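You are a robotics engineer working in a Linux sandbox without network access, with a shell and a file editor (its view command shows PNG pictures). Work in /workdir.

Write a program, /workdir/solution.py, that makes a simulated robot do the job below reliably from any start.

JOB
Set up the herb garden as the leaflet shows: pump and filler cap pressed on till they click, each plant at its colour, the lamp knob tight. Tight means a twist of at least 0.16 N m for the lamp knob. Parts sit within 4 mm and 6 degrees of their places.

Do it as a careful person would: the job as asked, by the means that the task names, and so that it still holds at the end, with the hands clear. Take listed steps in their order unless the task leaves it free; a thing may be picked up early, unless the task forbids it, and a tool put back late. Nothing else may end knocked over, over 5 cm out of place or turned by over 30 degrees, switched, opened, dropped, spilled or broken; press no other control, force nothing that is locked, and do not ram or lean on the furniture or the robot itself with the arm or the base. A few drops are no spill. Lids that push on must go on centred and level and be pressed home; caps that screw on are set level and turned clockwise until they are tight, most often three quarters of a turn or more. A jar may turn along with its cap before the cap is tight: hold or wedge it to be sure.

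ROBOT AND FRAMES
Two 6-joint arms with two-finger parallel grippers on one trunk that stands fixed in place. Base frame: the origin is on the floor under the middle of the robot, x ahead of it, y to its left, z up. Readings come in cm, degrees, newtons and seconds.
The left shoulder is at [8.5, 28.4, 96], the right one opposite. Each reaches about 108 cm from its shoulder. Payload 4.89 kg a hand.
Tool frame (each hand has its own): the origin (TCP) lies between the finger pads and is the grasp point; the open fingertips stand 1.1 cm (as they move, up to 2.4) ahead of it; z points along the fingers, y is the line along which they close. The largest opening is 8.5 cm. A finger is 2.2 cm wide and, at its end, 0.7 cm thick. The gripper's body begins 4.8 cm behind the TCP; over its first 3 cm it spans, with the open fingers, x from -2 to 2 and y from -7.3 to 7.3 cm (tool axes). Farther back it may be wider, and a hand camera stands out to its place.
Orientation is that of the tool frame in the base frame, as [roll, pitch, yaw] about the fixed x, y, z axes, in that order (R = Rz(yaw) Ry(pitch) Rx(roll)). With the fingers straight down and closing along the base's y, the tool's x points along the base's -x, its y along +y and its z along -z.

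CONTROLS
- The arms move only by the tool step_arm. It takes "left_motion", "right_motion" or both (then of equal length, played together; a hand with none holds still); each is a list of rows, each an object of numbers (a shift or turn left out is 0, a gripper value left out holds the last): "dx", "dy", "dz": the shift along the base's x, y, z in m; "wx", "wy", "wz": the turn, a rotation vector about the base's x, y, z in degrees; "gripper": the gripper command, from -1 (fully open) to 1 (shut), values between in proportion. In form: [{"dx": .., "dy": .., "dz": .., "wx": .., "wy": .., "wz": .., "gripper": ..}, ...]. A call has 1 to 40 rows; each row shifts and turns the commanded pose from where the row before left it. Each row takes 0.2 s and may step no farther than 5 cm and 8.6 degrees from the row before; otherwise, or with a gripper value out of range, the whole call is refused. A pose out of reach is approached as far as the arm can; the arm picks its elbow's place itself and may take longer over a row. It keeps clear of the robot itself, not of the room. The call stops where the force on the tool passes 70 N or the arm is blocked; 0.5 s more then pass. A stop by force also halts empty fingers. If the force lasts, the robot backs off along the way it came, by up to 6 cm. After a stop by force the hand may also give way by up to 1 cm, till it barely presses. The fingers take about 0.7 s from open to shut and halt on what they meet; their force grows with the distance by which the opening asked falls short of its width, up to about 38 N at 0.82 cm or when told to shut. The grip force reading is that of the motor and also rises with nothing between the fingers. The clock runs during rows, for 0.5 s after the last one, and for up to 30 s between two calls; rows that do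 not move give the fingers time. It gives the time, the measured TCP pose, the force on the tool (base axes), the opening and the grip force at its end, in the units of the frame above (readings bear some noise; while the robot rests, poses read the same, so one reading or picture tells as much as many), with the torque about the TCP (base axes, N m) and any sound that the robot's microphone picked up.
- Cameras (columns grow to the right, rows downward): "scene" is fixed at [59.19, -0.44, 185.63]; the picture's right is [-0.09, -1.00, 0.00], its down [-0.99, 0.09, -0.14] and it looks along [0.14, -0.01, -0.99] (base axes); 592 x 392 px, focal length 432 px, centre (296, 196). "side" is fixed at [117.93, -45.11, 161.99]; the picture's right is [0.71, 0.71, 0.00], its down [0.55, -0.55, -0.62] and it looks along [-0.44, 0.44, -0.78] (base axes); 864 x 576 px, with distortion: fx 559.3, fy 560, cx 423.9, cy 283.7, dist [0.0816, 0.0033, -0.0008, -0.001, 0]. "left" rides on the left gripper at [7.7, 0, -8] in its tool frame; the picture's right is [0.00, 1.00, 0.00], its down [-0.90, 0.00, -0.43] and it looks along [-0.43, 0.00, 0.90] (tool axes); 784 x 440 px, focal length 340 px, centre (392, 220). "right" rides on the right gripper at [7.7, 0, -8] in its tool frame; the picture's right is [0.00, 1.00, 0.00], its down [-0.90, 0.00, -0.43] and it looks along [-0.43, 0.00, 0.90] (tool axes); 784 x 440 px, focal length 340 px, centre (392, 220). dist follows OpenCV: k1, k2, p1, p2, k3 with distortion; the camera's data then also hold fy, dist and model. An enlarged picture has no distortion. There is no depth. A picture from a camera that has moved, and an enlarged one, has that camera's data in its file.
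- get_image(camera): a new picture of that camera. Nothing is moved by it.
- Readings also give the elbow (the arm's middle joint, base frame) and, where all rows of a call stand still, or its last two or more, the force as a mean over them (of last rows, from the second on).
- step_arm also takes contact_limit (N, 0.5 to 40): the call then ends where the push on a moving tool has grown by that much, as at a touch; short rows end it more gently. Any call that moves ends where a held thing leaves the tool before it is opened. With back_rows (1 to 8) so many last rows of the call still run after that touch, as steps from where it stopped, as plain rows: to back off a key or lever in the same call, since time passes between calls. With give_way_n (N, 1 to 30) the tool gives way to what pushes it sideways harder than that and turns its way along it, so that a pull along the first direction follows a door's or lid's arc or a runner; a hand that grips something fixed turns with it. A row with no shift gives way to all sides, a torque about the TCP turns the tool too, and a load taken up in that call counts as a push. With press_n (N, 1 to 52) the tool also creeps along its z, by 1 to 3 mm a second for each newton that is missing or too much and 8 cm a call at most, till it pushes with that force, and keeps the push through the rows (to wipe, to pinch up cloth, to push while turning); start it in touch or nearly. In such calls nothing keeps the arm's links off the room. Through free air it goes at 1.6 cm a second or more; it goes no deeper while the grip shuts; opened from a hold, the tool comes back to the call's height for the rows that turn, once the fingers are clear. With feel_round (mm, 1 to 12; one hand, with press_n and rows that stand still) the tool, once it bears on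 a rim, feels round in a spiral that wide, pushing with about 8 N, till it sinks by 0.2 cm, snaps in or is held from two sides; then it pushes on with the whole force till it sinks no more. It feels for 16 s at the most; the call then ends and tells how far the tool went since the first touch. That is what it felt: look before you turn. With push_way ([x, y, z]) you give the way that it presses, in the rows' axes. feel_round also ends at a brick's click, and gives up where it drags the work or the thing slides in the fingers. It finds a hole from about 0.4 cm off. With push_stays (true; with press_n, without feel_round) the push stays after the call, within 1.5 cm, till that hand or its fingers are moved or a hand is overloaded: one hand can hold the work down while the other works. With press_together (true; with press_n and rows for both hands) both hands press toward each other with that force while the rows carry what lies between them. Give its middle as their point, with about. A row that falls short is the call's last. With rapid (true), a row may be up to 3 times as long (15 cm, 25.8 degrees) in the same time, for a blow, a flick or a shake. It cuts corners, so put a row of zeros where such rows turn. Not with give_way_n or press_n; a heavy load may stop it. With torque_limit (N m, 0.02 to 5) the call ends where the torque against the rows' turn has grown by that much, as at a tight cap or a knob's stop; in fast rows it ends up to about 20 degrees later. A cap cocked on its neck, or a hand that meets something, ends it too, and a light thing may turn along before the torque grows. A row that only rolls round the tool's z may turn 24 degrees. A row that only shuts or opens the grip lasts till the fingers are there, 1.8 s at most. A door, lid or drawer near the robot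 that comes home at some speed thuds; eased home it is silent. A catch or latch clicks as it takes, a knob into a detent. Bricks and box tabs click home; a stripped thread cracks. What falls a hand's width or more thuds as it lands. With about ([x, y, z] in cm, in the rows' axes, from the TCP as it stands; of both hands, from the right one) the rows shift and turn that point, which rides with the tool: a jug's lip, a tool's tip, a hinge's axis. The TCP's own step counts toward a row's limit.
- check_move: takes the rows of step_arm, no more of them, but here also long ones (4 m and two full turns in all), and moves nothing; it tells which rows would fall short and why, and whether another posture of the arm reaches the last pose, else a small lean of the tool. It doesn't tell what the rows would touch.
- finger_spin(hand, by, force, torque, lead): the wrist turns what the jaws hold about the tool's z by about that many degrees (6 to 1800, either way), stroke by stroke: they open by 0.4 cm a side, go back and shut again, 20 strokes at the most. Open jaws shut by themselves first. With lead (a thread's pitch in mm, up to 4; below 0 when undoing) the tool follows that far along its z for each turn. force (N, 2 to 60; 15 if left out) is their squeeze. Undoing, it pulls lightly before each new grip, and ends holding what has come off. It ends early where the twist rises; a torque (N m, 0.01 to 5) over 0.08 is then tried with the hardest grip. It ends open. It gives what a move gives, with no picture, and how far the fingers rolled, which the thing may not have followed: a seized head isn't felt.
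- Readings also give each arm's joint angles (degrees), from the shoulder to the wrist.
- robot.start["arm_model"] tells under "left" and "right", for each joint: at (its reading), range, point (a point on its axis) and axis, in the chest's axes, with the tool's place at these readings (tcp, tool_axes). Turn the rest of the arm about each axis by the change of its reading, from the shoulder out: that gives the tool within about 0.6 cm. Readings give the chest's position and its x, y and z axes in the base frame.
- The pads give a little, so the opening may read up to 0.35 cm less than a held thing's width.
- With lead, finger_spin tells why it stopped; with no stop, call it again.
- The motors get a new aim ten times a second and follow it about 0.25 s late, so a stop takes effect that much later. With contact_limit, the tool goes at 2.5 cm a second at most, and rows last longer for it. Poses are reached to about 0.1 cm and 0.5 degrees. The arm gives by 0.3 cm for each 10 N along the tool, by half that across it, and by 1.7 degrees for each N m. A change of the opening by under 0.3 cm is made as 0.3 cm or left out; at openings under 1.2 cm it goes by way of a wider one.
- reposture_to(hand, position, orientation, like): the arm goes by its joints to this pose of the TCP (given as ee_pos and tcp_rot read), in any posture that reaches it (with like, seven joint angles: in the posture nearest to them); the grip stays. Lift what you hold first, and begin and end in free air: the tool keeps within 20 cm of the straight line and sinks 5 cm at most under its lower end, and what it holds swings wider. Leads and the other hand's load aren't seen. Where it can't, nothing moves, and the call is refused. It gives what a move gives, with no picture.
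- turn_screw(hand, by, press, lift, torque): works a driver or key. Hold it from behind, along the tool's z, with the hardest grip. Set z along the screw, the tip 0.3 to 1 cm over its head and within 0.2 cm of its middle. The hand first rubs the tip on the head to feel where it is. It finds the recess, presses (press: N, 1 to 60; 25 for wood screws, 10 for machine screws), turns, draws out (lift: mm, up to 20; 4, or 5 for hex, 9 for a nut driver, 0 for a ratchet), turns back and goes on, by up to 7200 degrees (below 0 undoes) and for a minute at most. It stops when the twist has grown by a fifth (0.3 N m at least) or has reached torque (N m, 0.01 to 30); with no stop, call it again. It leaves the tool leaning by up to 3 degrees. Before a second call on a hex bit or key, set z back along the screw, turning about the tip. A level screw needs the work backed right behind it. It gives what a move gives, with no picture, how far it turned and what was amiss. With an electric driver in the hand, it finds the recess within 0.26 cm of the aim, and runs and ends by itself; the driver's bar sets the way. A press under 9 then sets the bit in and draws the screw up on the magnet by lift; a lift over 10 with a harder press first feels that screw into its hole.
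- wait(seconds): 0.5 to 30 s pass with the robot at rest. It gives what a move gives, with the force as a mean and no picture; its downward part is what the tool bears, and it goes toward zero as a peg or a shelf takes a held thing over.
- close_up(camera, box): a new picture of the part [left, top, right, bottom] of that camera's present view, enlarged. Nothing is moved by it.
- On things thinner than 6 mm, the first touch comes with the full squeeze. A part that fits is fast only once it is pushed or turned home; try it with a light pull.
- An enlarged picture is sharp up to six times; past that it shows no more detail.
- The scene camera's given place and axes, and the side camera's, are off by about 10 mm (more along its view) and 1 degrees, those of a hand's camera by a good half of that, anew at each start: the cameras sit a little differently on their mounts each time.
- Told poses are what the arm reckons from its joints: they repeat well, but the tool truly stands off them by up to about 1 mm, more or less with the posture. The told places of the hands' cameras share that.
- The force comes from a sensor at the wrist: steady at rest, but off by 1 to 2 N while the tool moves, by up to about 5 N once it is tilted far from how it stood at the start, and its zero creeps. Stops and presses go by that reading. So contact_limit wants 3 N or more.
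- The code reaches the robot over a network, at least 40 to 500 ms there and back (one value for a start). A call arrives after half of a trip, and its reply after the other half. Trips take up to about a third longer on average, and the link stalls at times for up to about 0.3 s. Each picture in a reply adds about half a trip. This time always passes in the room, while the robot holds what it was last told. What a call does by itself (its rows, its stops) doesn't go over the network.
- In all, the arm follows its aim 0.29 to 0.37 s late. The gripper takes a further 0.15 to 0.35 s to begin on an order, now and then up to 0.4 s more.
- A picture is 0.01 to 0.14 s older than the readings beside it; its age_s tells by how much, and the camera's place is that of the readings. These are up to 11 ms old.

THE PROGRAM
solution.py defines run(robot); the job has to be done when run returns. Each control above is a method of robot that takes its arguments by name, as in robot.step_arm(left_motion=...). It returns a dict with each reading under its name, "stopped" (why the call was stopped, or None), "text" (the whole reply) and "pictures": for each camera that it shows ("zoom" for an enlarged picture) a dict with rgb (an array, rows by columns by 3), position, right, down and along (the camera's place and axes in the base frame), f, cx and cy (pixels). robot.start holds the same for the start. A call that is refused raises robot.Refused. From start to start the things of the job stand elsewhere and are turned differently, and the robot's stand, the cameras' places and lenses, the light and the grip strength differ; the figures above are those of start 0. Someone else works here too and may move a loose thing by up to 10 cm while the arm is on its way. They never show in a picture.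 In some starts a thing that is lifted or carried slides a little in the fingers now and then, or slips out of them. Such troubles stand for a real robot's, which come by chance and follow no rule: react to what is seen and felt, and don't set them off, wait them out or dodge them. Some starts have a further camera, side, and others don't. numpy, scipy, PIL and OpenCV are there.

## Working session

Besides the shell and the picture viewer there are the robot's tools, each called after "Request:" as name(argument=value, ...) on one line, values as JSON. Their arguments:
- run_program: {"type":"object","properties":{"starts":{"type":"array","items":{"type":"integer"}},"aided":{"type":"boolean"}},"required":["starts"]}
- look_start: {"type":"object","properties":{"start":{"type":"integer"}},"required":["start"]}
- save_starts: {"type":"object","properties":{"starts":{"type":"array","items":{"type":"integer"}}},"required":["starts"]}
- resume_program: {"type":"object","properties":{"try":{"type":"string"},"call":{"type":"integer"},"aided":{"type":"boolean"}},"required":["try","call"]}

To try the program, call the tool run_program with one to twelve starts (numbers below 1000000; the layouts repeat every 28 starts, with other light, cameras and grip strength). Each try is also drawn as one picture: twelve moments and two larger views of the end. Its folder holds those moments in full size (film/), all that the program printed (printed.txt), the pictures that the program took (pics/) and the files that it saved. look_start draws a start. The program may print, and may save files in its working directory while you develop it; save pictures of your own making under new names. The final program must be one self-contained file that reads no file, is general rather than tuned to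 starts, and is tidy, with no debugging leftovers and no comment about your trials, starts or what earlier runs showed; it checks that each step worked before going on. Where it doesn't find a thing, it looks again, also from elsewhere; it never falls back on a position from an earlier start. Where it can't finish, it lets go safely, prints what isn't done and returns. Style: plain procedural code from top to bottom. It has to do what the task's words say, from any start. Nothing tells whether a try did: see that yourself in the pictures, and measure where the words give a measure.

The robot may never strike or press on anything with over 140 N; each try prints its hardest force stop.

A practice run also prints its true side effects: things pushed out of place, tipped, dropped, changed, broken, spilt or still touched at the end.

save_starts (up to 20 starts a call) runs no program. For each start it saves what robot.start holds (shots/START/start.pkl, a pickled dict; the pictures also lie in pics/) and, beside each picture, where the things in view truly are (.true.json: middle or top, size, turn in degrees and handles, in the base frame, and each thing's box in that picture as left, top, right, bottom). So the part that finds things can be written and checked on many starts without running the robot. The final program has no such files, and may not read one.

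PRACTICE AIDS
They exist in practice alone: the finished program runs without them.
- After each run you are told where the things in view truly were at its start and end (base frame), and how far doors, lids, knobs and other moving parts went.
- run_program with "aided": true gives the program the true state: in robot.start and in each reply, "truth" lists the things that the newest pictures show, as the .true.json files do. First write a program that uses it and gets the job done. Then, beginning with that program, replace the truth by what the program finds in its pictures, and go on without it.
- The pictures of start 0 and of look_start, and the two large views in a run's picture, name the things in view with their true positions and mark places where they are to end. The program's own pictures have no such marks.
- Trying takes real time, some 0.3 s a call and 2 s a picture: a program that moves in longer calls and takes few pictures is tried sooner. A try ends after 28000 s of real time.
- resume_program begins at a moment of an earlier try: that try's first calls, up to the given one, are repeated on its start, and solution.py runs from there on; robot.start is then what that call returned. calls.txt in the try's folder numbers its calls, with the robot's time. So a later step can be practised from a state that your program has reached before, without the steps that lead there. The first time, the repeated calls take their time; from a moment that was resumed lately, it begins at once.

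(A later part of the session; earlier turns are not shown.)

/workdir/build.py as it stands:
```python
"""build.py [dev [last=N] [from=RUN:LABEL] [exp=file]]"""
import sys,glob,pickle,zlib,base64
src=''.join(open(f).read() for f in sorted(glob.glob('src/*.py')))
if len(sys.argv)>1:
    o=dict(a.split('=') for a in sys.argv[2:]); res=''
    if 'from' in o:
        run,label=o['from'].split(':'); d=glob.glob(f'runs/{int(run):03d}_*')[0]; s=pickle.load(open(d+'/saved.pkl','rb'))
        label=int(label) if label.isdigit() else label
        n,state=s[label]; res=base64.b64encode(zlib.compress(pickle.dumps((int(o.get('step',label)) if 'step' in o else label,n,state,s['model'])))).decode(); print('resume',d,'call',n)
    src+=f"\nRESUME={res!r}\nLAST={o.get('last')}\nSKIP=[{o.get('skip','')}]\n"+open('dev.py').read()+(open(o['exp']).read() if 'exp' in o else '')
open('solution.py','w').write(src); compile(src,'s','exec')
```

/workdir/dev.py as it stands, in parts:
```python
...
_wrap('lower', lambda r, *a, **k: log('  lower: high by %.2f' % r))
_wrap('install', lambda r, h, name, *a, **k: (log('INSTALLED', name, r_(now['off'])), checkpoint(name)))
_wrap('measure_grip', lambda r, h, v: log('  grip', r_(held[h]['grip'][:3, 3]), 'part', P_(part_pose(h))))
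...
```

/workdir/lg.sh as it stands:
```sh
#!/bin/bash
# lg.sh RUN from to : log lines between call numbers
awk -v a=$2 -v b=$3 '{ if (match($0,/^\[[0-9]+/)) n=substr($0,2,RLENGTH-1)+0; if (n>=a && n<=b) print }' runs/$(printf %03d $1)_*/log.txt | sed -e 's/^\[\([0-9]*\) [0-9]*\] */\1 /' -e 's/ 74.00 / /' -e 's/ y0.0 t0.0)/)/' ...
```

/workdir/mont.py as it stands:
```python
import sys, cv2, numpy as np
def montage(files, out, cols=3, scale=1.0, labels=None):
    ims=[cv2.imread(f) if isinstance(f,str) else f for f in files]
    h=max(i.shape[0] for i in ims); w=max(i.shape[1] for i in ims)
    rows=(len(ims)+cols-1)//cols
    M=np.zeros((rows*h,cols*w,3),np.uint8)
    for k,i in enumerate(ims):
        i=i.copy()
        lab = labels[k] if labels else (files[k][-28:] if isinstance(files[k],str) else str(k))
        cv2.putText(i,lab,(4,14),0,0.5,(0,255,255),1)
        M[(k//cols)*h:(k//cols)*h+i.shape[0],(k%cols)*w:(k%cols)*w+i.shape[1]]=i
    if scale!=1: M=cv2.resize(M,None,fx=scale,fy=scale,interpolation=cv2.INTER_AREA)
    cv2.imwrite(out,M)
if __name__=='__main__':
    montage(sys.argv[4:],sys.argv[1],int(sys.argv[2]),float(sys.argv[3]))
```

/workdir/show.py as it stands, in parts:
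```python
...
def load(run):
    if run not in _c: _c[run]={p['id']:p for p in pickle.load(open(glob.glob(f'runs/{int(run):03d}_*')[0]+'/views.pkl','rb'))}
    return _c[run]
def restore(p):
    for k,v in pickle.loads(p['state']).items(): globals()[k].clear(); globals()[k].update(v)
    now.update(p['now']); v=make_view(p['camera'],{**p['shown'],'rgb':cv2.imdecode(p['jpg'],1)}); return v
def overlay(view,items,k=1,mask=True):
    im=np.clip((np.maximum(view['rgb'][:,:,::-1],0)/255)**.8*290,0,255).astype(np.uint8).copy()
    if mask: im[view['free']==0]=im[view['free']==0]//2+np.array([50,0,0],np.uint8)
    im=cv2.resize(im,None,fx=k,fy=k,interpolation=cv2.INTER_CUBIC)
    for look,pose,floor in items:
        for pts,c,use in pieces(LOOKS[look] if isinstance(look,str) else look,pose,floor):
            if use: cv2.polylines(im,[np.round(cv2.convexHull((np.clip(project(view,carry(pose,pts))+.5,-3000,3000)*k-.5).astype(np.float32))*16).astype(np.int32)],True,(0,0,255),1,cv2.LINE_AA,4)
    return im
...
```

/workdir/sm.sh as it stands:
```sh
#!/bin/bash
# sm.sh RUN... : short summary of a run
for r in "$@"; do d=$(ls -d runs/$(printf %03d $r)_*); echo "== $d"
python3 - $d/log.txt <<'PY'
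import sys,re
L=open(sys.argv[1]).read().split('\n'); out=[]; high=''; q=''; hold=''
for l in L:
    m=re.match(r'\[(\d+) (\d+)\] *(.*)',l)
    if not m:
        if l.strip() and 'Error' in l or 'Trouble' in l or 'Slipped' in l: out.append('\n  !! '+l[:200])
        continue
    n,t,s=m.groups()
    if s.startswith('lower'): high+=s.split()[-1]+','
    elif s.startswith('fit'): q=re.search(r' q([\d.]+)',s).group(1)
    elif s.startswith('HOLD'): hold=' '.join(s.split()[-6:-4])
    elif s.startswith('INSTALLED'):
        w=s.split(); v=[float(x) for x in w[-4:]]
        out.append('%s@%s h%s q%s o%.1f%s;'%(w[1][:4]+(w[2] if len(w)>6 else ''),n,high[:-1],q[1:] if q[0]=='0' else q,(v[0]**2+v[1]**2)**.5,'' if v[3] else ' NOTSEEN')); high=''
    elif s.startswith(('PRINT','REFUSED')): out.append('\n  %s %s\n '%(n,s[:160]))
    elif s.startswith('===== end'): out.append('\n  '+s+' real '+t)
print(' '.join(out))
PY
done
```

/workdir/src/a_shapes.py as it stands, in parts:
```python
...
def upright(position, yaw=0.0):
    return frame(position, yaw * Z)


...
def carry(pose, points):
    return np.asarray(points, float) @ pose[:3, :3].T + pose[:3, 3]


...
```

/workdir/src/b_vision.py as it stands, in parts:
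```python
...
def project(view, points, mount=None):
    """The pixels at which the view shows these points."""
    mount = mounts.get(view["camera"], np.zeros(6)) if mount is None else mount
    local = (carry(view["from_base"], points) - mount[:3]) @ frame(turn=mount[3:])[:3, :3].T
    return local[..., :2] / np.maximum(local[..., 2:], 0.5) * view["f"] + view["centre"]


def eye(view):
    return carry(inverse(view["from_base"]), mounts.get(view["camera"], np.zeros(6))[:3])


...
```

```bash
cd /workdir; cat > rd.sh <<'EOF'
#!/bin/bash
# rd.sh 21 | 21s3 -> run folder(s)
if [[ $1 == *s* ]]; then echo runs/$(printf %03d ${1%s*})_start${1#*s}; else ls -dv runs/$(printf %03d $1)_*; fi
EOF
chmod +x rd.sh
sed -i 's#runs/$(printf %03d $1)_\*/log.txt#$(./rd.sh $1)/log.txt#' lg.sh
sed -i 's#for r in "$@"; do d=$(ls -d runs/$(printf %03d $r)_\*); echo#for d in $(for r in "$@"; do ./rd.sh $r; done); do echo#' sm.sh
sed -i "s#d=glob.glob(f'runs/{int(run):03d}_\*')\[0\]#d=__import__('subprocess').getoutput('./rd.sh '+run)#" build.py
cat show.py; ./sm.sh 21
```

```text
"""show.py RUN id id ... [cols=3] [scale=.8] [crop=l,t,r,b] [plain=1] -> v/a.png"""
import sys,glob,pickle
exec(''.join(open(f).read() for f in sorted(glob.glob('src/*.py'))))
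from mont import montage
_c={}
def load(run):
    if run not in _c: _c[run]={p['id']:p for p in pickle.load(open(glob.glob(f'runs/{int(run):03d}_*')[0]+'/views.pkl','rb'))}
    return _c[run]
def restore(p):
    for k,v in pickle.loads(p['state']).items(): globals()[k].clear(); globals()[k].update(v)
    now.update(p['now']); v=make_view(p['camera'],{**p['shown'],'rgb':cv2.imdecode(p['jpg'],1)}); return v
def overlay(view,items,k=1,mask=True):
    im=np.clip((np.maximum(view['rgb'][:,:,::-1],0)/255)**.8*290,0,255).astype(np.uint8).copy()
    if mask: im[view['free']==0]=im[view['free']==0]//2+np.array([50,0,0],np.uint8)
    im=cv2.resize(im,None,fx=k,fy=k,interpolation=cv2.INTER_CUBIC)
    for look,pose,floor in items:
        for pts,c,use in pieces(LOOKS[look] if isinstance(look,str) else look,pose,floor):
            if use: cv2.polylines(im,[np.round(cv2.convexHull((np.clip(project(view,carry(pose,pts))+.5,-3000,3000)*k-.5).astype(np.float32))*16).astype(np.int32)],True,(0,0,255),1,cv2.LINE_AA,4)
    return im
if __name__=='__main__':
    o=dict(a.split('=') for a in sys.argv[2:] if '=' in a); ids=[a for a in sys.argv[2:] if '=' not in a]; ims=[]
    k=int(o.get('k',1))
    for i in ids:
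        run,j=i.split(':') if ':' in i else (sys.argv[1],i)
        p=load(run)[int(j)]; v=restore(p); im=overlay(v,[] if 'plain' in o else [d for d in p['drawn'] if d[0] in LOOKS],k,'plain' not in o)
        if 'crop' in o: l,t,r,b=[int(x)*k for x in o['crop'].split(',')]; im=im[t:b,l:r]
        ims.append(im)
    montage(ims,o.get('out','v/a.png'),int(o.get('cols',3)),float(o.get('scale',.7)),ids)
== runs/021_start2
tank@58 h0.15 q.81 o0.0; tank@75 h0.03 q1.00 o0.1; deck@102 h0.24 q.98 o0.0; deck@116 h0.03 q.96 o0.1; deck@129 h0.04 q.96 o0.0; deck@142 h0.02 q.98 o0.0; deck@155 h0.04 q.96 o0.0; deck@169 h0.02 q.96 o0.0; deck@182 h0.04 q.89 o0.0; bask3@196 h0.18 q.53 o0.2; bask4@210 h0.12 q.53 o0.2; bask2@225 h-0.03 q.55 o0.4; bask5@239 h-0.04 q.70 o0.4; bask1@253 h-0.03 q.69 o0.1; bask6@267 h-0.04 q.60 o0.0; deck@284 h-0.02 q.59 o0.0 NOTSEEN; deck@297 h0.01 q.65 o0.0 NOTSEEN; tank@315 h0.01 q.83 o0.0; post@331 h0.02 q1.00 o0.2; lamp@361 h0.99 q.96 o0.1; 
  ===== end call 362 t 1101.8 real 904
== runs/021_start3
tank@58 h0.15 q.82 o0.0; tank@77 h0.90 q1.00 o0.2; deck@103 h0.24 q.93 o0.1; deck@117 h0.03 q.96 o0.0; deck@130 h0.04 q.98 o0.1; deck@143 h0.06 q.98 o0.0; deck@156 h0.04 q.94 o0.1; deck@169 h0.05 q.96 o0.1; deck@182 h0.04 q.96 o0.0; bask3@196 h0.27 q.53 o0.2; bask4@210 h0.14 q.47 o0.3; bask2@225 h-0.02 q.68 o0.4; bask5@239 h-0.02 q.62 o0.3; bask1@253 h0.01 q.68 o0.1; bask6@267 h-0.01 q.81 o0.0; deck@282 h0.01 q.62 o0.0 NOTSEEN; deck@295 h0.00 q.57 o0.0 NOTSEEN; tank@315 h3.89 q.88 o0.0; post@331 h-0.01 q.99 o0.3; 
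  347 PRINT knob: the part slipped out of the fingers
  
  351 PRINT knob: the right hand has no room or reach to grip the knob
  
  352 PRINT knob: no hand can bring the knob to its place
  
  353 PRINT knob: no hand can bring the knob to its place
  
  354 PRINT knob: no hand can bring the knob to its place
  
  355 PRINT knob: no hand can bring the knob to its place
  
  !!     raise Trouble(f"the {name} could not be put in its place") 
  !! <run_path>.Trouble: the knob could not be put in its place 
  ===== end call 356 t 934.7 real 707
== runs/021_start4
tank@58 h0.13 q.68 o0.0; tank@77 h0.90 q.46 o0.1; tank@93 h0.84 q1.00 o0.1; deck@120 h0.23 q.98 o0.1; deck@135 h0.06 q.88 o0.1; deck@148 h0.01 q.92 o0.0; deck@161 h0.05 q.96 o0.1; deck@174 h0.05 q.94 o0.1; deck@187 h0.04 q.96 o0.0; deck@201 h0.04 q.90 o0.1; bask3@215 h0.17 q.52 o0.3; 
  221 PRINT basil 2: the fingers did not close on the basil 2
  
  228 PRINT basil 2: the fingers did not close on the basil 2
  
  235 PRINT basil 2: the fingers did not close on the basil 2
  
  242 PRINT basil 2: the fingers did not close on the basil 2
  
  249 PRINT basil 2: the fingers did not close on the basil 2
  
  256 PRINT basil 2: the fingers did not close on the basil 2
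  
  !!     raise Trouble(f"the {name} could not be put in its place") 
  !! <run_path>.Trouble: the basil 2 could not be put in its place 
  ===== end call 257 t 669.1 real 374
== runs/021_start5
tank@58 h0.15 q.80 o0.0; tank@77 h0.88 q1.00 o0.1; deck@103 h0.24 q.97 o0.0; deck@117 h0.02 q.90 o0.0; deck@130 h0.05 q.94 o0.1; deck@143 h0.04 q.96 o0.0; deck@156 h0.04 q.94 o0.1; deck@169 h0.02 q.94 o0.0; deck@182 h0.03 q.94 o0.0; bask3@196 h0.12 q.42 o0.2; bask4@210 h0.02 q.50 o0.2; bask2@225 h-0.01 q.59 o0.4; bask5@239 h-0.01 q.73 o0.1; bask1@253 h-0.02 q.56 o0.0; bask6@267 h-0.02 q.69 o0.0; deck@282 h0.07 q.63 o0.0 NOTSEEN; deck@295 h0.06 q.57 o0.0 NOTSEEN; tank@315 h3.79 q.78 o0.1; post@331 h0.07 q.71 o0.5; lamp@361 h0.97 q.96 o0.6; 
  ===== end call 362 t 1127.7 real 896
```

```bash
cd /workdir; sed -i "s/lambda r, h, name, \*a, \*\*k: (log('INSTALLED'/lambda r, name, *a, **k: (log('INSTALLED'/" dev.py
sed -i "s#glob.glob(f'runs/{int(run):03d}_\*')\[0\]#__import__('subprocess').getoutput('./rd.sh '+str(run))#" show.py
./lg.sh 21s4 59 94 135 | grep -v TRUTH; ./lg.sh 21s4 216 222 135
```

```text
59 . 8 r 84.66 3.61 99.55 y0.3 l14.7 F 1.0 0.1 0.0 M -0.02 0.11 0.02 w 4.9  
60 fit tank  (91.35 3.61 y4.8) q0.90 d -0.03 -0.03 0.00
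61 . 1 l 43.02 31.52 104.08 y-0.1 l0.2 F 0.5 0.0 -0.3 M 0.01 0.07 0.01 w 4.52  
62 . 15 r 43.06 -31.51 103.92 y0.1 l0.2 F 0.4 0.2 0.5 M -0.04 0.05 0.00 w 4.9  
63 . 15 l 71.80 1.80 85.27 y-21.0 l8.0 F 1.0 -0.1 -0.2 M 0.02 0.15 0.03 w 4.52  
64 fit deck  (73.07 1.31 y-5.8) q0.99 d -0.07 0.04 0.00
64 fit deck  (73.07 1.31 y-5.8) q1.00 d -0.00 0.00 0.00
65 . 3 l 72.22 1.68 82.33 y-21.0 l8.0 F 0.5 0.1 0.5 M -0.02 0.12 0.01 w 4.52  
66 . 19 l 72.87 1.36 77.43 y-20.5 l8.1 F 0.6 -1.2 0.5 M 0.19 0.12 0.04 w 4.52 {'contact_limit': 7} 
67 . 1 l 72.87 1.37 77.43 y-20.5 l8.2 F 1.2 -0.7 0.8 M 0.19 0.06 0.01 w 2.89  
67 HOLD deck 72.87 1.37 77.33 y-21 l8 slack 17.8 w 2.89
68 . 2 l 72.90 1.39 78.59 y-20.5 l8.1 F 0.6 -0.4 -1.8 M 0.07 0.10 0.02 w 2.89  
69 . 13 l 91.14 3.50 87.66 y-10.1 l8.2 F 0.6 -0.1 -1.2 M 0.02 0.11 0.03 w 2.89  
70 fit deck  (91.33 3.47 84.23 y4.7 t0.3) q0.79 d -0.02 -0.02 0.00
70 grip 0.28 0.00 3.33 part (91.33 3.47 84.23 y4.7 t0.3)
71 . 3 l 91.15 3.74 86.38 y-10.2 l8.3 F 0.4 -0.2 -1.4 M 0.06 0.10 0.01 w 2.89  
72 . 16 l 91.21 3.64 85.73 y-10.1 l8.3 F 0.6 -0.4 0.6 M 0.25 0.04 0.02 w 2.89 {'contact_limit': 4} STOP 9 (left) as much as was asked; 
72 lower: high by 0.90
73 . 10 l 91.07 3.73 85.23 y-9.8 l8.8 F 0.6 -0.5 1.4 M -0.07 0.17 0.02 w 2.93 {'press_n': 9, 'feel_round': 4} the left tool went since 
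74 . 1 l 91.08 3.77 85.34 y-9.8 l8.8 F 0.4 -0.5 -1.5 M 0.09 0.07 0.02 w 2.93  
75 . 1 l 91.09 3.76 85.38 y-9.8 l8.8 F 0.4 -0.6 -0.3 M 0.10 0.06 0.02 w 4.45  
76 . 8 l 90.04 4.41 93.37 y-9.8 l8.8 F 0.4 0.6 -0.9 M -0.07 0.07 -0.01 w 4.48  
77 fit tank  (91.28 3.63 y5.1) q0.77 d -0.08 0.03 0.00
77 SEARCH tank reach 1 s0.17 (91.23 3.61 y4.8)
77 fit deck  (91.46 3.59 81.40 y5.9) q0.46 d 0.11 -0.02 0.00
77 fit deck s0.63 (91.46 3.59 81.40 y5.9) q0.46 d 0.11 0.31 0.00
77 INSTALLED tank 0.11 -0.03 0.00 1.00
77 ===== tank call 77 t 181.3
78 fit deck  (91.30 3.54 81.80 y5.2 t1.9) q1.00 d -0.16 -0.05 0.40
79 . 5 l 89.95 4.13 93.11 y-9.8 l8.7 F 0.4 -0.5 0.5 M 0.07 0.08 0.04 w 4.48  
80 fit tank  (91.29 3.64 y5.1) q0.93 d -0.06 0.03 0.00
80 fit dome  (94.20 -15.83) q0.93 d -0.01 0.09 0.00
80 fit dome  (93.13 -25.35) q0.68 d 0.12 0.06 0.00
80 fit dome s0.97 (93.12 -25.35) q0.66 d -0.01 -0.08 0.00
80 fit tank  (91.29 3.64 y5.1) q0.93 d 0.00 0.00 0.00
80 fit deck  (91.32 3.53 81.80 y5.2 t1.9) q1.00 d 0.08 -0.04 0.00
81 . 3 l 90.36 3.95 90.10 y-9.8 l8.7 F 0.2 -0.7 0.0 M 0.12 0.04 0.05 w 4.48  
82 . 19 l 90.99 3.63 85.17 y-9.8 l8.7 F 0.2 0.1 -0.4 M 0.00 0.04 0.02 w 4.45 {'contact_limit': 7} 
83 . 1 l 90.99 3.63 85.18 y-9.8 l8.7 F -0.3 0.2 -0.3 M -0.15 -0.03 0.04 w 2.89  
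83 HOLD deck 90.99 3.63 85.08 y-10 l9 slack 2.1 w 2.89
84 . 2 l 90.99 3.66 86.33 y-9.8 l8.6 F 0.7 -0.5 -3.1 M 0.07 0.09 -0.01 w 2.89  
85 . 5 l 91.00 3.59 87.61 y-9.7 l8.3 F 0.3 0.0 -2.1 M 0.01 0.06 0.01 w 2.89  
86 fit deck  (91.27 3.52 84.23 y5.2 t0.5) q1.00 d -0.06 -0.06 0.00
86 grip 0.20 -0.01 3.29 part (91.27 3.52 84.23 y5.2 t0.5)
87 . 3 l 91.04 3.70 86.26 y-9.8 l7.7 F 0.2 0.1 -2.1 M 0.02 0.03 0.02 w 2.89  
88 . 16 l 91.13 3.66 85.62 y-9.8 l7.9 F -0.9 0.5 0.7 M -0.05 -0.05 0.01 w 2.89 {'contact_limit': 4} STOP 10 (left) as much as was asked
88 lower: high by 0.84
89 . 10 l 91.00 3.75 84.70 y-10.3 l6.8 F -0.5 -0.5 1.2 M 0.05 -0.18 -0.09 w 2.89 {'press_n': 9, 'feel_round': 4} the left tool went sin
90 . 1 l 91.00 3.74 84.82 y-10.3 l6.9 F 0.4 -0.2 -1.7 M 0.04 0.07 0.03 w 2.89  
91 . 1 l 91.00 3.75 84.91 y-10.3 l6.8 F 0.5 0.0 0.4 M 0.02 0.11 0.02 w 4.45  
92 . 9 l 90.04 3.82 92.80 y-10.3 l6.8 F -0.1 -0.6 -0.5 M 0.10 0.00 0.01 w 4.45  
93 fit tank  (91.25 3.67 y5.1) q0.70 d -0.04 0.03 0.00
93 SEARCH tank reach 1 s0.18 (91.29 3.64 y5.1)
93 fit deck  (91.25 3.74 81.40 y4.8) q1.00 d -0.04 0.10 0.00
93 INSTALLED tank -0.03 0.10 0.00 1.00
93 ===== tank call 93 t 212.6
94 fit deck  (91.26 3.74 81.37 y4.7 t0.1) q1.00 d 0.02 0.00 -0.03
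94 ===== 3 call 94 t 212.6
216 . 17 l 89.23 44.23 89.30 y-78.3 l17.9 F 1.2 0.3 -0.1 M -0.06 0.18 -0.03 w 4.6  
217 fit basket rack  (69.25 30.47 y4.9) q0.94 d -0.01 -0.05 0.00
217 fit plant rack  (87.60 34.85 y7.1) q0.95 d -0.01 -0.01 0.00
217 fit plant rack  (87.60 34.84 y7.1) q0.95 d 0.00 -0.00 0.00
217 fit basil  (89.88 41.53 74.40 y-78.8) q0.64 d 0.06 0.23 0.00
217 fit basil s0.71 (89.87 41.53 74.40 y-83.0) q0.67 d 0.06 0.11 0.00
218 . 25 l 90.18 39.35 86.44 y97.1 l17.9 F -0.5 0.8 0.3 M -0.13 -0.08 -0.04 w 4.6  
219 . 19 l 89.98 41.06 81.71 y97.1 l17.9 F -0.3 -0.2 0.5 M 0.03 -0.06 -0.03 w 4.6 {'contact_limit': 7} 
220 . 1 l 89.98 41.06 81.72 y96.6 l18.0 F 0.4 0.0 0.8 M -0.03 0.04 0.00 w 3.34  
221 . 1 l 89.98 41.06 81.71 y96.6 l18.0 F 0.2 0.2 1.0 M -0.07 0.01 -0.02 w 4.6  
221 PRINT basil 2: the fingers did not close on the basil 2
222 . 3 l 90.00 41.05 84.70 y96.7 l18.0 F 0.5 -0.2 0.2 M 0.02 0.07 -0.03 w 4.6  
```

```bash
cd /workdir; ./lg.sh 21s3 337 352 200
```

```text
337 . 1 r 86.78 -30.87 76.71 y-0.0 l0.3 F 0.4 0.8 2.6 M -0.14 0.07 0.00 w 2.81  
337 HOLD knob 86.78 -30.87 76.61 y-0 l0 slack 10.9 w 2.81
338 . 2 r 86.83 -30.88 77.90 y-0.0 l0.3 F 0.3 1.0 1.2 M -0.14 0.04 -0.03 w 2.81  
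339 . 16 r 81.17 -3.32 105.26 y0.0 l0.1 F 0.2 0.7 1.5 M -0.11 0.05 -0.01 w 2.81  
340 fit knob  (81.25 -3.34 102.55 y0.0 t0.2) q1.00 d 0.09 -0.02 0.00
340 grip -0.08 -0.02 2.61 part (81.25 -3.34 102.55 y0.0 t0.2)
340 fit lamp  (82.22 -2.93 95.67 y0.4 t3.4) q0.99 d 0.01 0.02 0.00
341 . 5 r 82.01 -2.89 102.12 y0.5 l0.1 F 0.2 0.8 2.3 M -0.13 0.03 0.00 w 2.81  
342 . 20 r 82.00 -2.88 101.27 y0.5 l0.1 F 0.0 0.8 3.4 M -0.13 -0.02 0.01 w 2.81 {'contact_limit': 4} STOP 12 (right) as much as was asked; the commanded pose now lies on the row's line, as far along a
342 lower: high by 1.09
343 . 10 r 81.82 -2.93 101.27 y0.3 l0.2 F 1.8 0.7 7.9 M -0.12 0.03 0.00 w 2.81 {'press_n': 8, 'feel_round': 3} the right tool went since the first touch: [-0.19, -0.06, 0.0]
344 . 1 r 81.82 -2.93 101.27 y0.2 l0.2 F 1.0 0.7 5.6 M -0.07 0.03 0.00 w 2.81  
345 . finger_spin r 81.73 -2.70 101.05 y50.5 l0.6 F -0.3 2.0 1.5 M -0.10 0.10 0.01 w 1.59 {'hand': 'right', 'by': 720, 'force': 20, 'torque': 0.25, 'lead': 1} fingers rolled: 130.0 / strokes: 2 / stop
346 fit knob  (82.09 -2.33 97.73 y0.2 t0.4) q0.52 d 0.18 0.63 -0.83
347 . 9 r 81.99 -2.25 101.05 y0.4 l0.3 F -1.1 2.0 11.4 M -0.11 0.04 0.01 w 1.59  
347 PRINT knob: the part slipped out of the fingers
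348 . 1 r 81.97 -2.25 101.06 y0.3 l0.3 F -0.3 0.7 1.4 M -0.11 -0.03 -0.02 w 4.23  heard: thud, thud
349 . 4 r 81.97 -2.35 104.94 y0.3 l0.3 F 0.5 1.2 1.2 M -0.17 0.08 -0.01 w 4.23  right hand out of reach, approached as far as the arm can: row 4 (row 4: joint 3 at its end (1 is at the shoulder); shor
350 . 13 r 86.77 -30.90 84.83 y0.4 l0.2 F 0.5 1.1 1.9 M -0.15 0.07 0.00 w 4.23  
351 fit knob  (86.76 -30.91) q0.00 d 0.00 0.00 0.00
351 SEARCH knob reach 3.5 s0.00 (81.26 -36.41)
351 fit knob  (86.76 -30.91) q0.00 d 0.00 0.00 0.00
351 SEARCH knob reach 13 s0.40 (78.14 -18.66)
351 fit knob  (78.14 -18.66) q0.00 d 0.00 0.00 0.00
351 fit knob  (78.14 -18.66) q0.00 d 0.00 0.00 0.00
351 SEARCH knob reach 3.5 s0.25 (78.26 -19.66)
351 fit knob  (78.14 -18.66) q0.00 d 0.00 0.00 0.00
351 SEARCH knob reach 13 s0.44 (81.14 -15.66)
351 fit knob  (81.14 -15.66) q0.00 d 0.00 0.00 0.00
351 PRINT knob: the right hand has no room or reach to grip the knob
352 . 3 r 86.74 -30.88 87.81 y-0.1 l0.2 F 0.7 1.4 1.1 M -0.20 0.11 -0.03 w 4.23  
352 PRINT knob: no hand can bring the knob to its place
```

```bash
cd /workdir; ./lg.sh 21s2 338 362 260 | cut -c1-260 | sed -e "s/{'hand.*lead': 1}//" ; ./lg.sh 21s5 338 362 260| sed -e "s/{'hand.*lead': 1}//"; grep -h "^\[34[35] " runs/021_start3/log.txt | cut -c 130-; python3 show.py 21s3 340 346 21s2:340 cols=2 scale=1
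```

```text
338 . 2 r 90.21 -36.96 77.94 y0.1 l0.3 F 0.7 0.7 0.0 M -0.14 0.09 -0.01 w 2.69  
339 . 19 r 77.78 3.09 105.20 y-0.4 l0.1 F 1.1 -0.7 0.5 M 0.09 0.14 0.00 w 2.69  
340 fit knob  (77.87 3.22 102.49 y-0.4 t0.3) q0.98 d 0.04 0.14 0.00
340 grip -0.09 0.14 2.70 part (77.87 3.22 102.49 y-0.4 t0.3)
340 fit lamp  (78.88 3.52 95.67 y-0.4 t3.4) q1.00 d -0.01 0.00 0.00
341 . 5 r 78.66 3.30 102.21 y-0.4 l0.5 F 1.2 -0.8 1.4 M 0.07 0.13 -0.02 w 2.69  
342 . 20 r 78.73 3.30 101.17 y-0.4 l0.5 F 1.7 -0.4 1.4 M 0.05 0.09 0.00 w 2.69 {'contact_limit': 4} STOP 13 (right) as much as was asked; the commanded pose now lies on the row's line, as far along as the tool got
342 lower: high by 0.99
343 . 10 r 78.60 3.25 100.76 y-1.3 l1.0 F 6.2 -0.6 10.3 M 0.05 -0.08 0.01 w 2.69 {'press_n': 8, 'feel_round': 3} the right tool went since the first touch: [-0.16, -0.1, -0.01]
344 . 1 r 78.61 3.29 100.77 y-0.9 l0.7 F 6.4 0.7 6.0 M 0.12 -0.20 -0.03 w 2.69  
345 . finger_spin r 78.97 3.26 100.75 y-0.4 l0.6 F 0.4 0.6 0.9 M -0.08 0.03 -0.01 w 4.13  fingers rolled: 720.0 / strokes: 6
346 fit knob  (78.86 3.49 97.94 y-0.9 t0.5) q0.94 d 0.14 0.04 -0.12
347 . 3 r 78.74 3.34 100.61 y-0.4 l0.1 F 0.7 0.8 1.1 M -0.11 0.07 -0.01 w 4.13  
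348 . finger_spin r 78.92 3.25 100.50 y-0.7 l0.9 F 0.0 0.5 1.4 M -0.09 -0.07 -0.01 w 4.13  fingers rolled: 720.0 / strokes: 6
349 fit knob  (78.88 3.53 97.77 y-0.9 t0.5) q0.92 d 0.02 0.04 -0.18
350 . 3 r 78.84 3.38 100.38 y-0.2 l0.3 F 0.4 0.6 1.7 M -0.10 0.01 -0.02 w 4.13  
351 . finger_spin r 79.01 3.21 100.33 y-0.0 l1.1 F 0.3 0.5 1.1 M -0.10 0.02 0.00 w 4.16  fingers rolled: 720.0 / strokes: 6
352 fit knob  (78.88 3.53 97.57 y-0.9 t0.5) q0.94 d 0.01 -0.00 -0.20
353 . 3 r 78.77 3.43 100.25 y-0.5 l0.4 F -0.3 0.0 1.3 M 0.01 -0.08 0.00 w 4.16  
354 . finger_spin r 78.84 3.38 100.27 y20.3 l1.0 F 0.6 0.1 1.2 M -0.04 0.05 -0.02 w 4.16  fingers rolled: 27.0 / strokes: 2 / stopped: the twist at the wrist rose to the torque asked for
355 fit knob  (78.84 3.57 97.56 y-0.9 t0.5) q0.91 d -0.04 0.04 -0.01
356 . 5 r 78.73 3.42 100.27 y-0.1 l0.2 F 0.3 0.0 1.6 M -0.03 0.02 0.00 w 4.16  
357 . finger_spin r 78.72 3.40 100.30 y-4.4 l0.5 F 0.6 0.7 0.5 M -0.11 0.06 -0.01 w 4.13  fingers rolled: 0.0 / strokes: 2 / stopped: the twist at the wrist rose to the torque asked for
358 fit knob  (78.86 3.51 97.57 y-0.9 t0.5) q0.92 d 0.02 -0.06 0.01
359 . 1 r 78.72 3.40 100.30 y-4.4 l0.5 F 0.6 0.6 0.3 M -0.10 0.07 0.00 w 4.13  
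360 . 9 r 76.79 2.65 108.30 y-4.4 l0.5 F 0.7 0.2 0.7 M -0.07 0.08 -0.02 w 4.13  
361 fit deck  (70.45 3.53 81.40 y-0.5) q1.00 d 0.01 -0.00 0.00
361 fit knob  (78.90 3.51 97.47 y-0.4) q0.96 d 0.11 0.00 0.00
361 INSTALLED lamp 0.11 0.00 -0.00 1.00
361 ===== lamp call 361 t 1097.8
362 . 13 r 42.99 -31.57 103.98 y-0.2 l0.3 F 0.4 0.7 0.7 M -0.12 0.03 -0.03 w 4.13  
362 ===== end call 362 t 1101.8
338 . 2 r 87.81 -34.77 77.93 y0.4 l0.3 F -0.6 0.5 -0.6 M -0.03 -0.09 0.02 w 2.8  
339 . 17 r 80.40 -0.71 105.21 y-30.2 l0.1 F 0.0 0.4 0.0 M -0.01 -0.01 0.03 w 2.8  
340 fit knob  (80.46 -0.73 102.43 y-30.2 t0.3) q0.96 d 0.05 -0.02 0.00
340 grip -0.07 0.01 2.73 part (80.46 -0.73 102.43 y-30.2 t0.3)
340 fit lamp  (81.51 -0.42 95.67 y-0.3 t2.4) q0.83 d -0.02 -0.00 0.00
341 . 5 r 81.34 -0.46 102.27 y-15.2 l0.8 F -0.5 0.1 0.2 M 0.03 -0.08 0.02 w 2.8  
342 . 20 r 81.40 -0.45 101.22 y-15.2 l0.3 F -0.1 0.3 1.2 M -0.02 -0.10 0.02 w 2.8 {'contact_limit': 4} STOP 13 (right) as much as was asked; the commanded pose now lies on the row's line, as far along as the tool got
342 lower: high by 0.97
343 . 10 r 81.72 -0.70 100.75 y-16.6 l0.4 F -1.2 0.7 7.8 M 0.06 -0.04 0.04 w 2.8 {'press_n': 8, 'feel_round': 3} the right tool went since the first touch: [0.33, -0.23, -0.1]
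344 . 1 r 81.70 -0.70 100.75 y-15.7 l0.6 F -1.1 0.3 4.5 M 0.02 -0.10 0.01 w 2.8  
345 . finger_spin r 81.69 -0.72 100.60 y-15.3 l0.5 F -0.6 0.4 0.2 M -0.01 -0.10 0.01 w 4.17  fingers rolled: 720.0 / strokes: 6
346 fit knob  (81.54 -0.70 97.98 y-15.7 t0.3) q0.93 d -0.25 -0.01 0.01
347 . 3 r 81.42 -0.68 100.80 y-15.3 l0.3 F -0.6 0.3 -0.1 M 0.02 -0.08 0.02 w 4.17  
348 . finger_spin r 81.53 -0.74 100.68 y-15.8 l0.4 F -0.4 0.2 0.0 M 0.03 -0.06 0.03 w 4.13  fingers rolled: 720.0 / strokes: 6
349 fit knob  (81.51 -0.70 97.75 y-15.7 t0.3) q0.97 d -0.02 -0.00 -0.22
350 . 3 r 81.38 -0.74 100.52 y-15.3 l0.4 F -0.5 0.3 -0.3 M 0.02 -0.06 0.03 w 4.13  
351 . finger_spin r 81.68 -0.96 100.43 y-15.7 l0.9 F -0.2 0.1 -0.1 M 0.03 -0.04 0.01 w 4.09  fingers rolled: 720.0 / strokes: 6
352 fit knob  (81.54 -0.85 97.54 y-15.7 t0.3) q0.89 d 0.02 -0.15 -0.21
353 . 3 r 81.39 -0.82 100.30 y-15.1 l0.3 F 0.3 0.2 -0.2 M 0.01 0.04 0.02 w 4.09  
354 . finger_spin r 81.49 -0.93 100.33 y-7.7 l0.4 F -0.6 0.3 0.1 M 0.01 -0.08 0.02 w 4.2  fingers rolled: 39.0 / strokes: 2 / stopped: the twist at the wrist rose to the torque asked for
355 fit knob  (81.53 -0.97 97.54 y-15.7 t0.3) q0.81 d -0.01 -0.12 0.01
356 . 3 r 81.37 -1.05 100.31 y-14.9 l0.5 F 0.0 0.6 0.2 M -0.05 0.00 0.02 w 4.2  
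357 . finger_spin r 81.46 -1.01 100.33 y-30.7 l0.6 F -0.5 0.2 -0.2 M 0.02 -0.06 0.00 w 4.23  fingers rolled: 1.0 / strokes: 2 / stopped: the twist at the wrist rose to the torque asked for
358 fit knob  (81.53 -1.03 97.56 y-15.7 t0.3) q0.91 d 0.00 -0.05 0.01
359 . 1 r 81.46 -1.01 100.32 y-30.7 l0.6 F -0.6 0.4 -0.3 M -0.02 -0.08 0.01 w 4.23  
360 . 9 r 79.45 -1.66 108.30 y-30.7 l0.6 F -0.6 0.1 -0.3 M 0.03 -0.07 0.02 w 4.23  
361 fit deck  (73.13 -0.74 81.40 y-0.1) q0.91 d -0.03 0.03 0.00
361 fit knob  (81.42 -0.53 97.47 y-0.4) q0.31 d 0.01 -0.12 0.00
361 fit knob s0.84 (81.52 -1.03 97.47 y-0.4) q0.96 d -0.02 0.01 0.00
361 INSTALLED lamp 0.11 -0.62 0.00 1.00
361 ===== lamp call 361 t 1123.3
362 . 13 r 43.02 -31.48 104.08 y-0.1 l0.1 F -0.1 0.2 0.0 M 0.02 -0.01 0.02 w 4.23  
362 ===== end call 362 t 1127.7
tool went since the first touch: [-0.19, -0.06, 0.0]
orce': 20, 'torque': 0.25, 'lead': 1} fingers rolled: 130.0 / strokes: 2 / stopped: the grip shut on nothing
```

View /workdir/v/a.png

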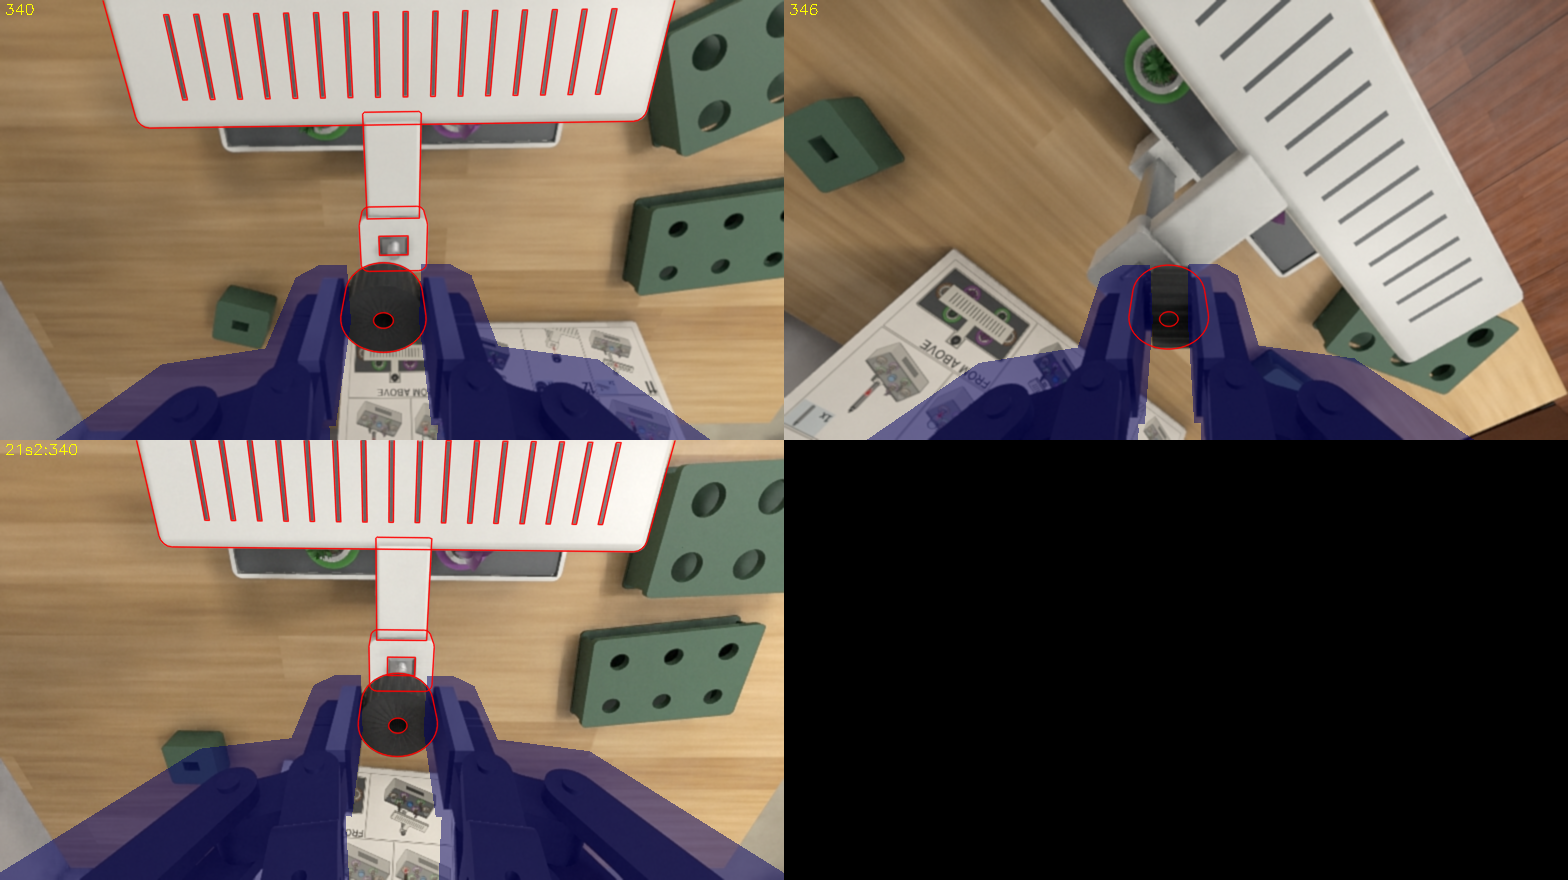

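```bash
cd /workdir; python3 show.py 21s4 60 70 80 217 cols=2 scale=1
```

```text
(no output)
```

View /workdir/v/a.png

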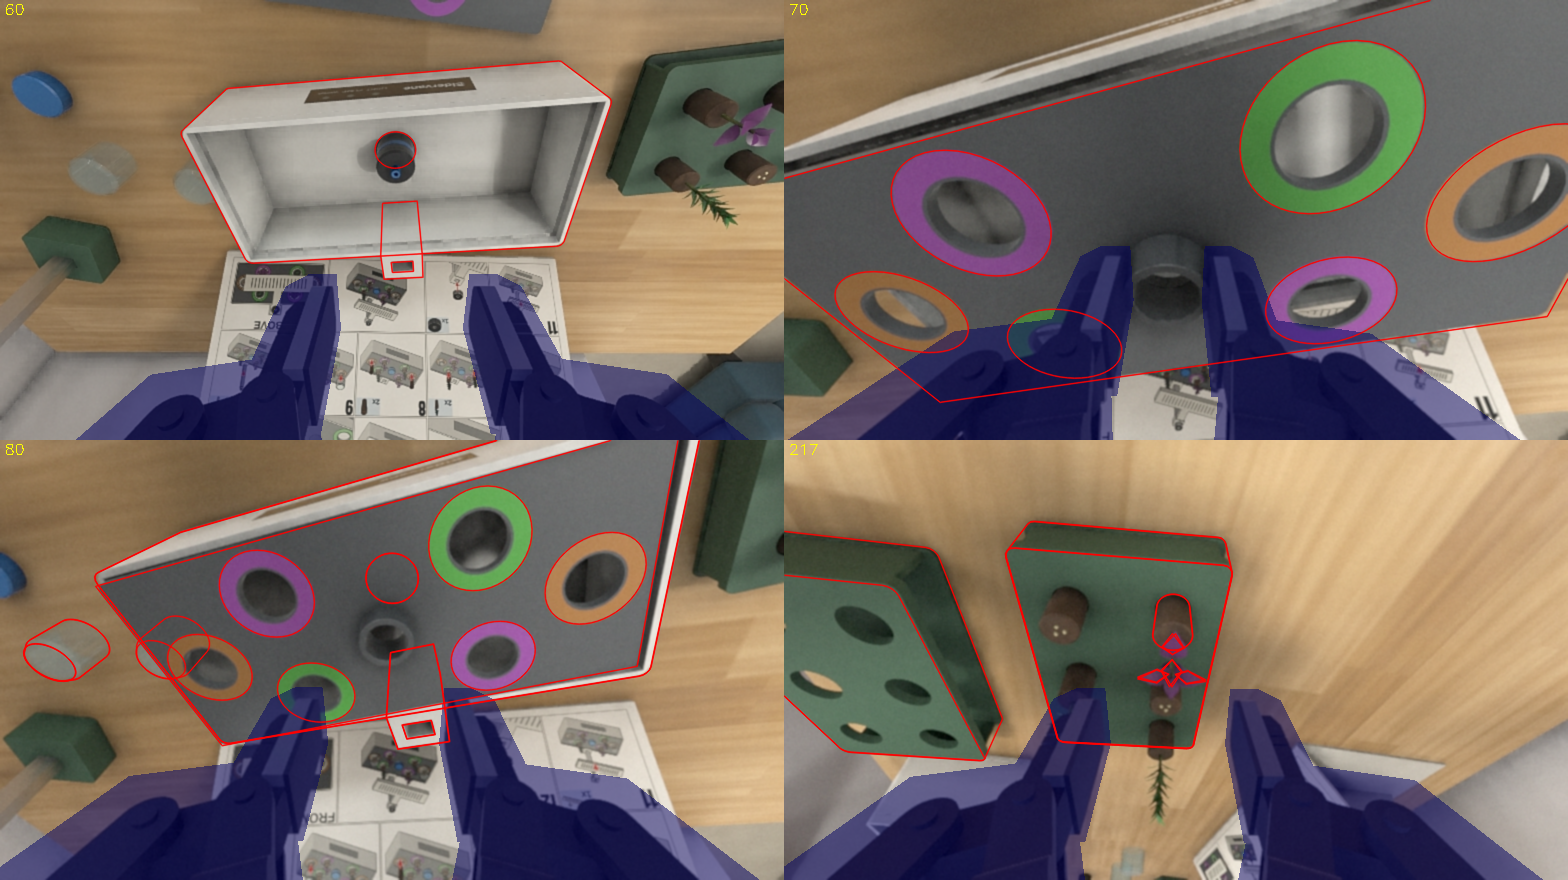

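```bash
cd /workdir; cat > t10.py <<'EOF'
exec(open('show.py').read().split("if __name__")[0])
import json,re,subprocess
# basil views with the true yaw
def cases(runs):
    for run in runs:
        d=subprocess.getoutput('./rd.sh '+run); n=int(d.split('start')[1]) % 28
        true=[t for t in json.load(open(f'shots/{n}/pics/000_scene.true.json'))['things'] if 'basil' in t['name']]
        for i,p in load(run).items():
            for k,pose,floor in p['drawn']:
                if k=='basil' and pose[2,3]<75:
                    t=min(true,key=lambda t:np.hypot(*(t['centre'][:2]-pose[:2,3])))
                    yield run,i,p,pose,floor,t['yaw']+90
if __name__=='__main__':
    ims=[];seen=set();lab=[]
    for run,i,p,pose,floor,yaw in cases(['21s2','21s3','21s4','21s5']):
        key=(run,i,round(pose[1,3]/3))
        if key in seen or i>217: continue
        seen.add(key); v=restore(p); pose=upright(pose[:3,3],yaw)
        im=overlay(v,[('basil',pose,floor)],4,False); c=(project(v,carry(pose,(0,0,7)))*4).astype(int); h=int(4*3.2*340/np.linalg.norm(eye(v)-carry(pose,(0,0,7))))
        ims.append(cv2.resize(cv2.getRectSubPix(im,(2*h,2*h),(float(c[0]),float(c[1]))),(260,260))); lab.append(f'{run}:{i}')
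    montage(ims,'v/a.png',6,1,lab)
EOF
python3 t10.py
```

```text
(no output)
```

View /workdir/v/a.png

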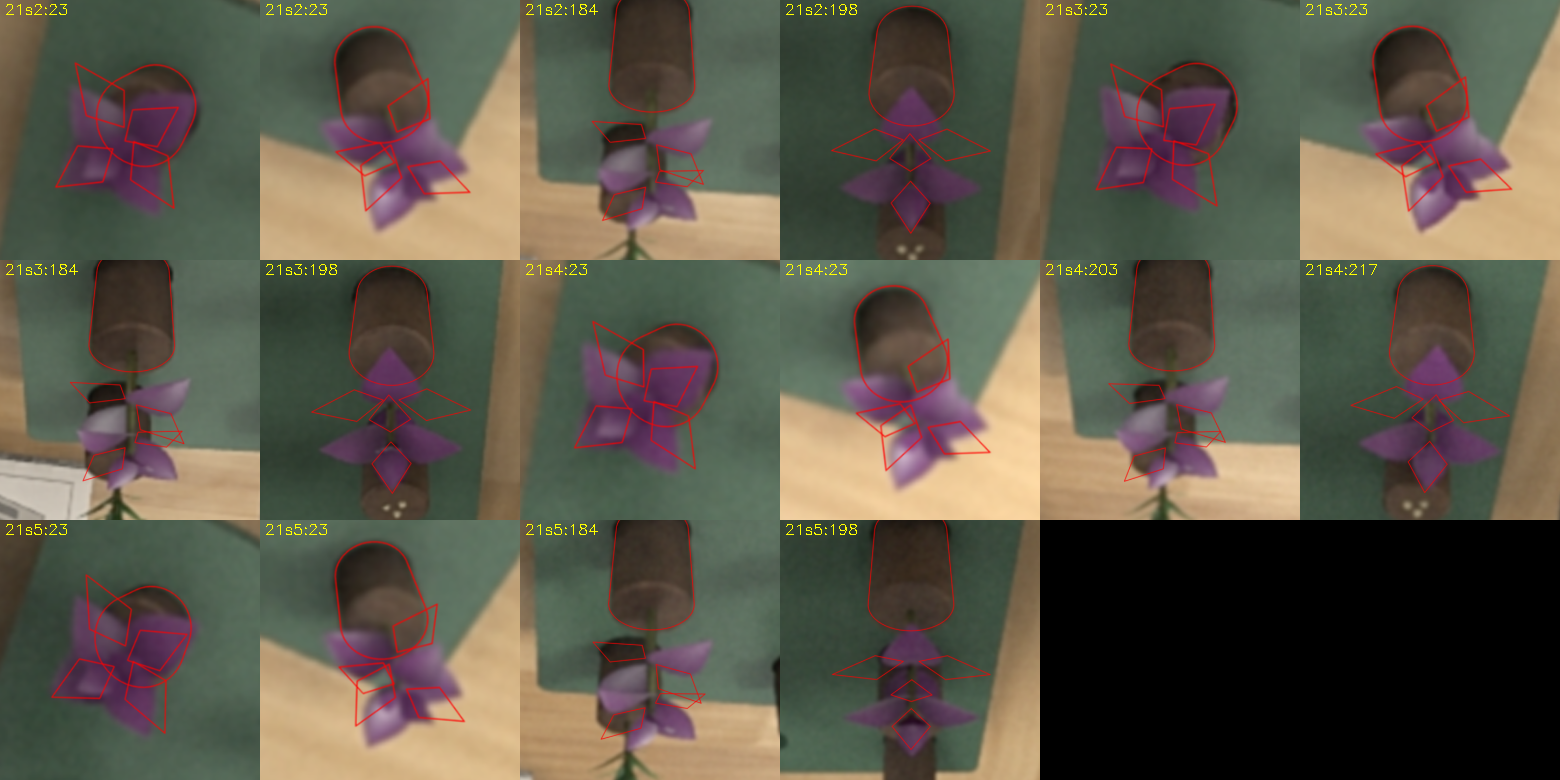

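```bash
cd /workdir; grep -h -B4 "HOLD basil" runs/021*/log.txt | grep "HOLD\|fit basil s" | cut -c1-110; ./lg.sh 21s4 222 243 120 | grep "fit basil s\| \. 1 l\| \. 19"; ./lg.sh 17 180 200 130 | grep "choose\| \. 1 l"
```

```text
[184 276]     fit basil s0.67 (88.09 30.00 74.40 y-28.7 t0.0) q0.73 d -0.19 -0.01 0.00
[187 280]   HOLD basil 1 87.14 29.72 81.65 y16 l30 slack 20.2 w 2.53
[198 303]     fit basil s0.73 (92.98 43.17 74.40 y-84.4 t0.0) q0.69 d -0.03 0.10 0.00
[201 306]   HOLD basil 2 92.92 43.68 81.61 y-85 l18 slack 1.4 w 2.21
[184 274]     fit basil s0.65 (91.28 30.69 74.40 y-22.0 t0.0) q0.75 d -0.18 0.03 0.00
[187 276]   HOLD basil 1 90.39 30.33 81.59 y23 l30 slack 16.6 w 2.52
[198 301]     fit basil s0.73 (95.73 44.08 74.40 y-83.5 t0.0) q0.68 d -0.01 0.11 0.00
[201 304]   HOLD basil 2 95.69 44.66 81.57 y-84 l18 slack 1.9 w 2.2
[203 303]     fit basil s0.64 (85.12 28.30 74.40 y-35.3 t0.0) q0.82 d -0.08 0.06 0.00
[206 306]   HOLD basil 1 84.17 28.27 81.68 y10 l30 slack 21.1 w 2.24
[184 283]     fit basil s0.67 (85.80 24.71 74.40 y-38.9 t0.0) q0.73 d -0.15 0.07 0.00
[187 288]   HOLD basil 1 84.96 24.67 81.56 y7 l30 slack 21.9 w 2.48
[198 308]     fit basil s0.70 (92.40 37.13 74.40 y-86.3 t0.0) q0.78 d -0.04 0.10 0.00
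[201 311]   HOLD basil 2 92.38 37.99 81.61 y-86 l30 slack 2.3 w 2.2
224 fit basil s0.70 (89.95 41.20 74.40 y-82.8) q0.69 d 0.07 -0.01 0.00
226 . 19 l 89.75 41.79 81.63 y-82.7 l18.2 F 0.7 -0.1 0.5 M 0.02 0.15 0.00 w 4.6 {'contact_limit': 7} 
227 . 1 l 89.77 41.79 81.64 y-82.7 l18.1 F 0.5 0.1 0.6 M 0.00 0.12 0.01 w 3.34  
228 . 1 l 89.78 41.79 81.64 y-82.8 l18.1 F 0.2 0.1 0.4 M -0.01 0.08 0.03 w 4.6  
231 fit basil s0.72 (89.87 41.52 74.40 y-84.1) q0.72 d 0.03 -0.00 0.00
233 . 19 l 89.83 41.01 81.74 y95.7 l18.0 F 0.1 -0.9 0.9 M 0.09 0.00 -0.02 w 4.6 {'contact_limit': 7} 
234 . 1 l 89.83 41.00 81.74 y95.7 l18.0 F 0.4 -1.0 1.2 M 0.08 0.03 -0.01 w 3.38  
235 . 1 l 89.83 40.99 81.74 y95.7 l18.0 F 0.4 -0.7 1.0 M 0.06 0.03 0.00 w 4.6  
238 fit basil s0.69 (89.83 41.20 74.40 y-82.4) q0.69 d -0.01 0.01 0.00
240 . 19 l 89.70 41.72 81.79 y-82.4 l17.9 F 0.3 -0.2 0.5 M 0.06 0.08 0.02 w 4.6 {'contact_limit': 7} 
241 . 1 l 89.70 41.72 81.79 y-82.4 l17.9 F 0.2 0.3 0.5 M -0.02 0.06 0.01 w 3.38  
242 . 1 l 89.70 41.72 81.79 y-82.4 l17.9 F 0.6 -0.1 0.5 M 0.04 0.12 0.00 w 4.64  
180 choose basil 1 88.12 26.20 81.59 y12 l30 slack 19.0
182 choose basil 1 87.84 26.40 81.59 y6 l30 slack 19.7
185 . 1 l 87.74 26.31 81.66 y5.8 l30.1 F -0.9 0.0 0.7 M 0.03 -0.08 0.10 w 2.25  
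192 . 1 l 69.19 -7.43 85.87 y-0.8 l21.1 F -0.8 0.1 0.5 M -0.01 -0.05 0.05 w 4.56  
194 choose basil 2 95.11 38.55 81.60 y-3 l24 slack 12.0
196 choose basil 2 95.63 39.33 81.59 y-93 l30 slack 1.3
199 . 1 l 95.74 39.34 81.87 y-93.2 l30.0 F -0.3 0.3 0.7 M 0.00 -0.05 0.02 w 2.21  
```

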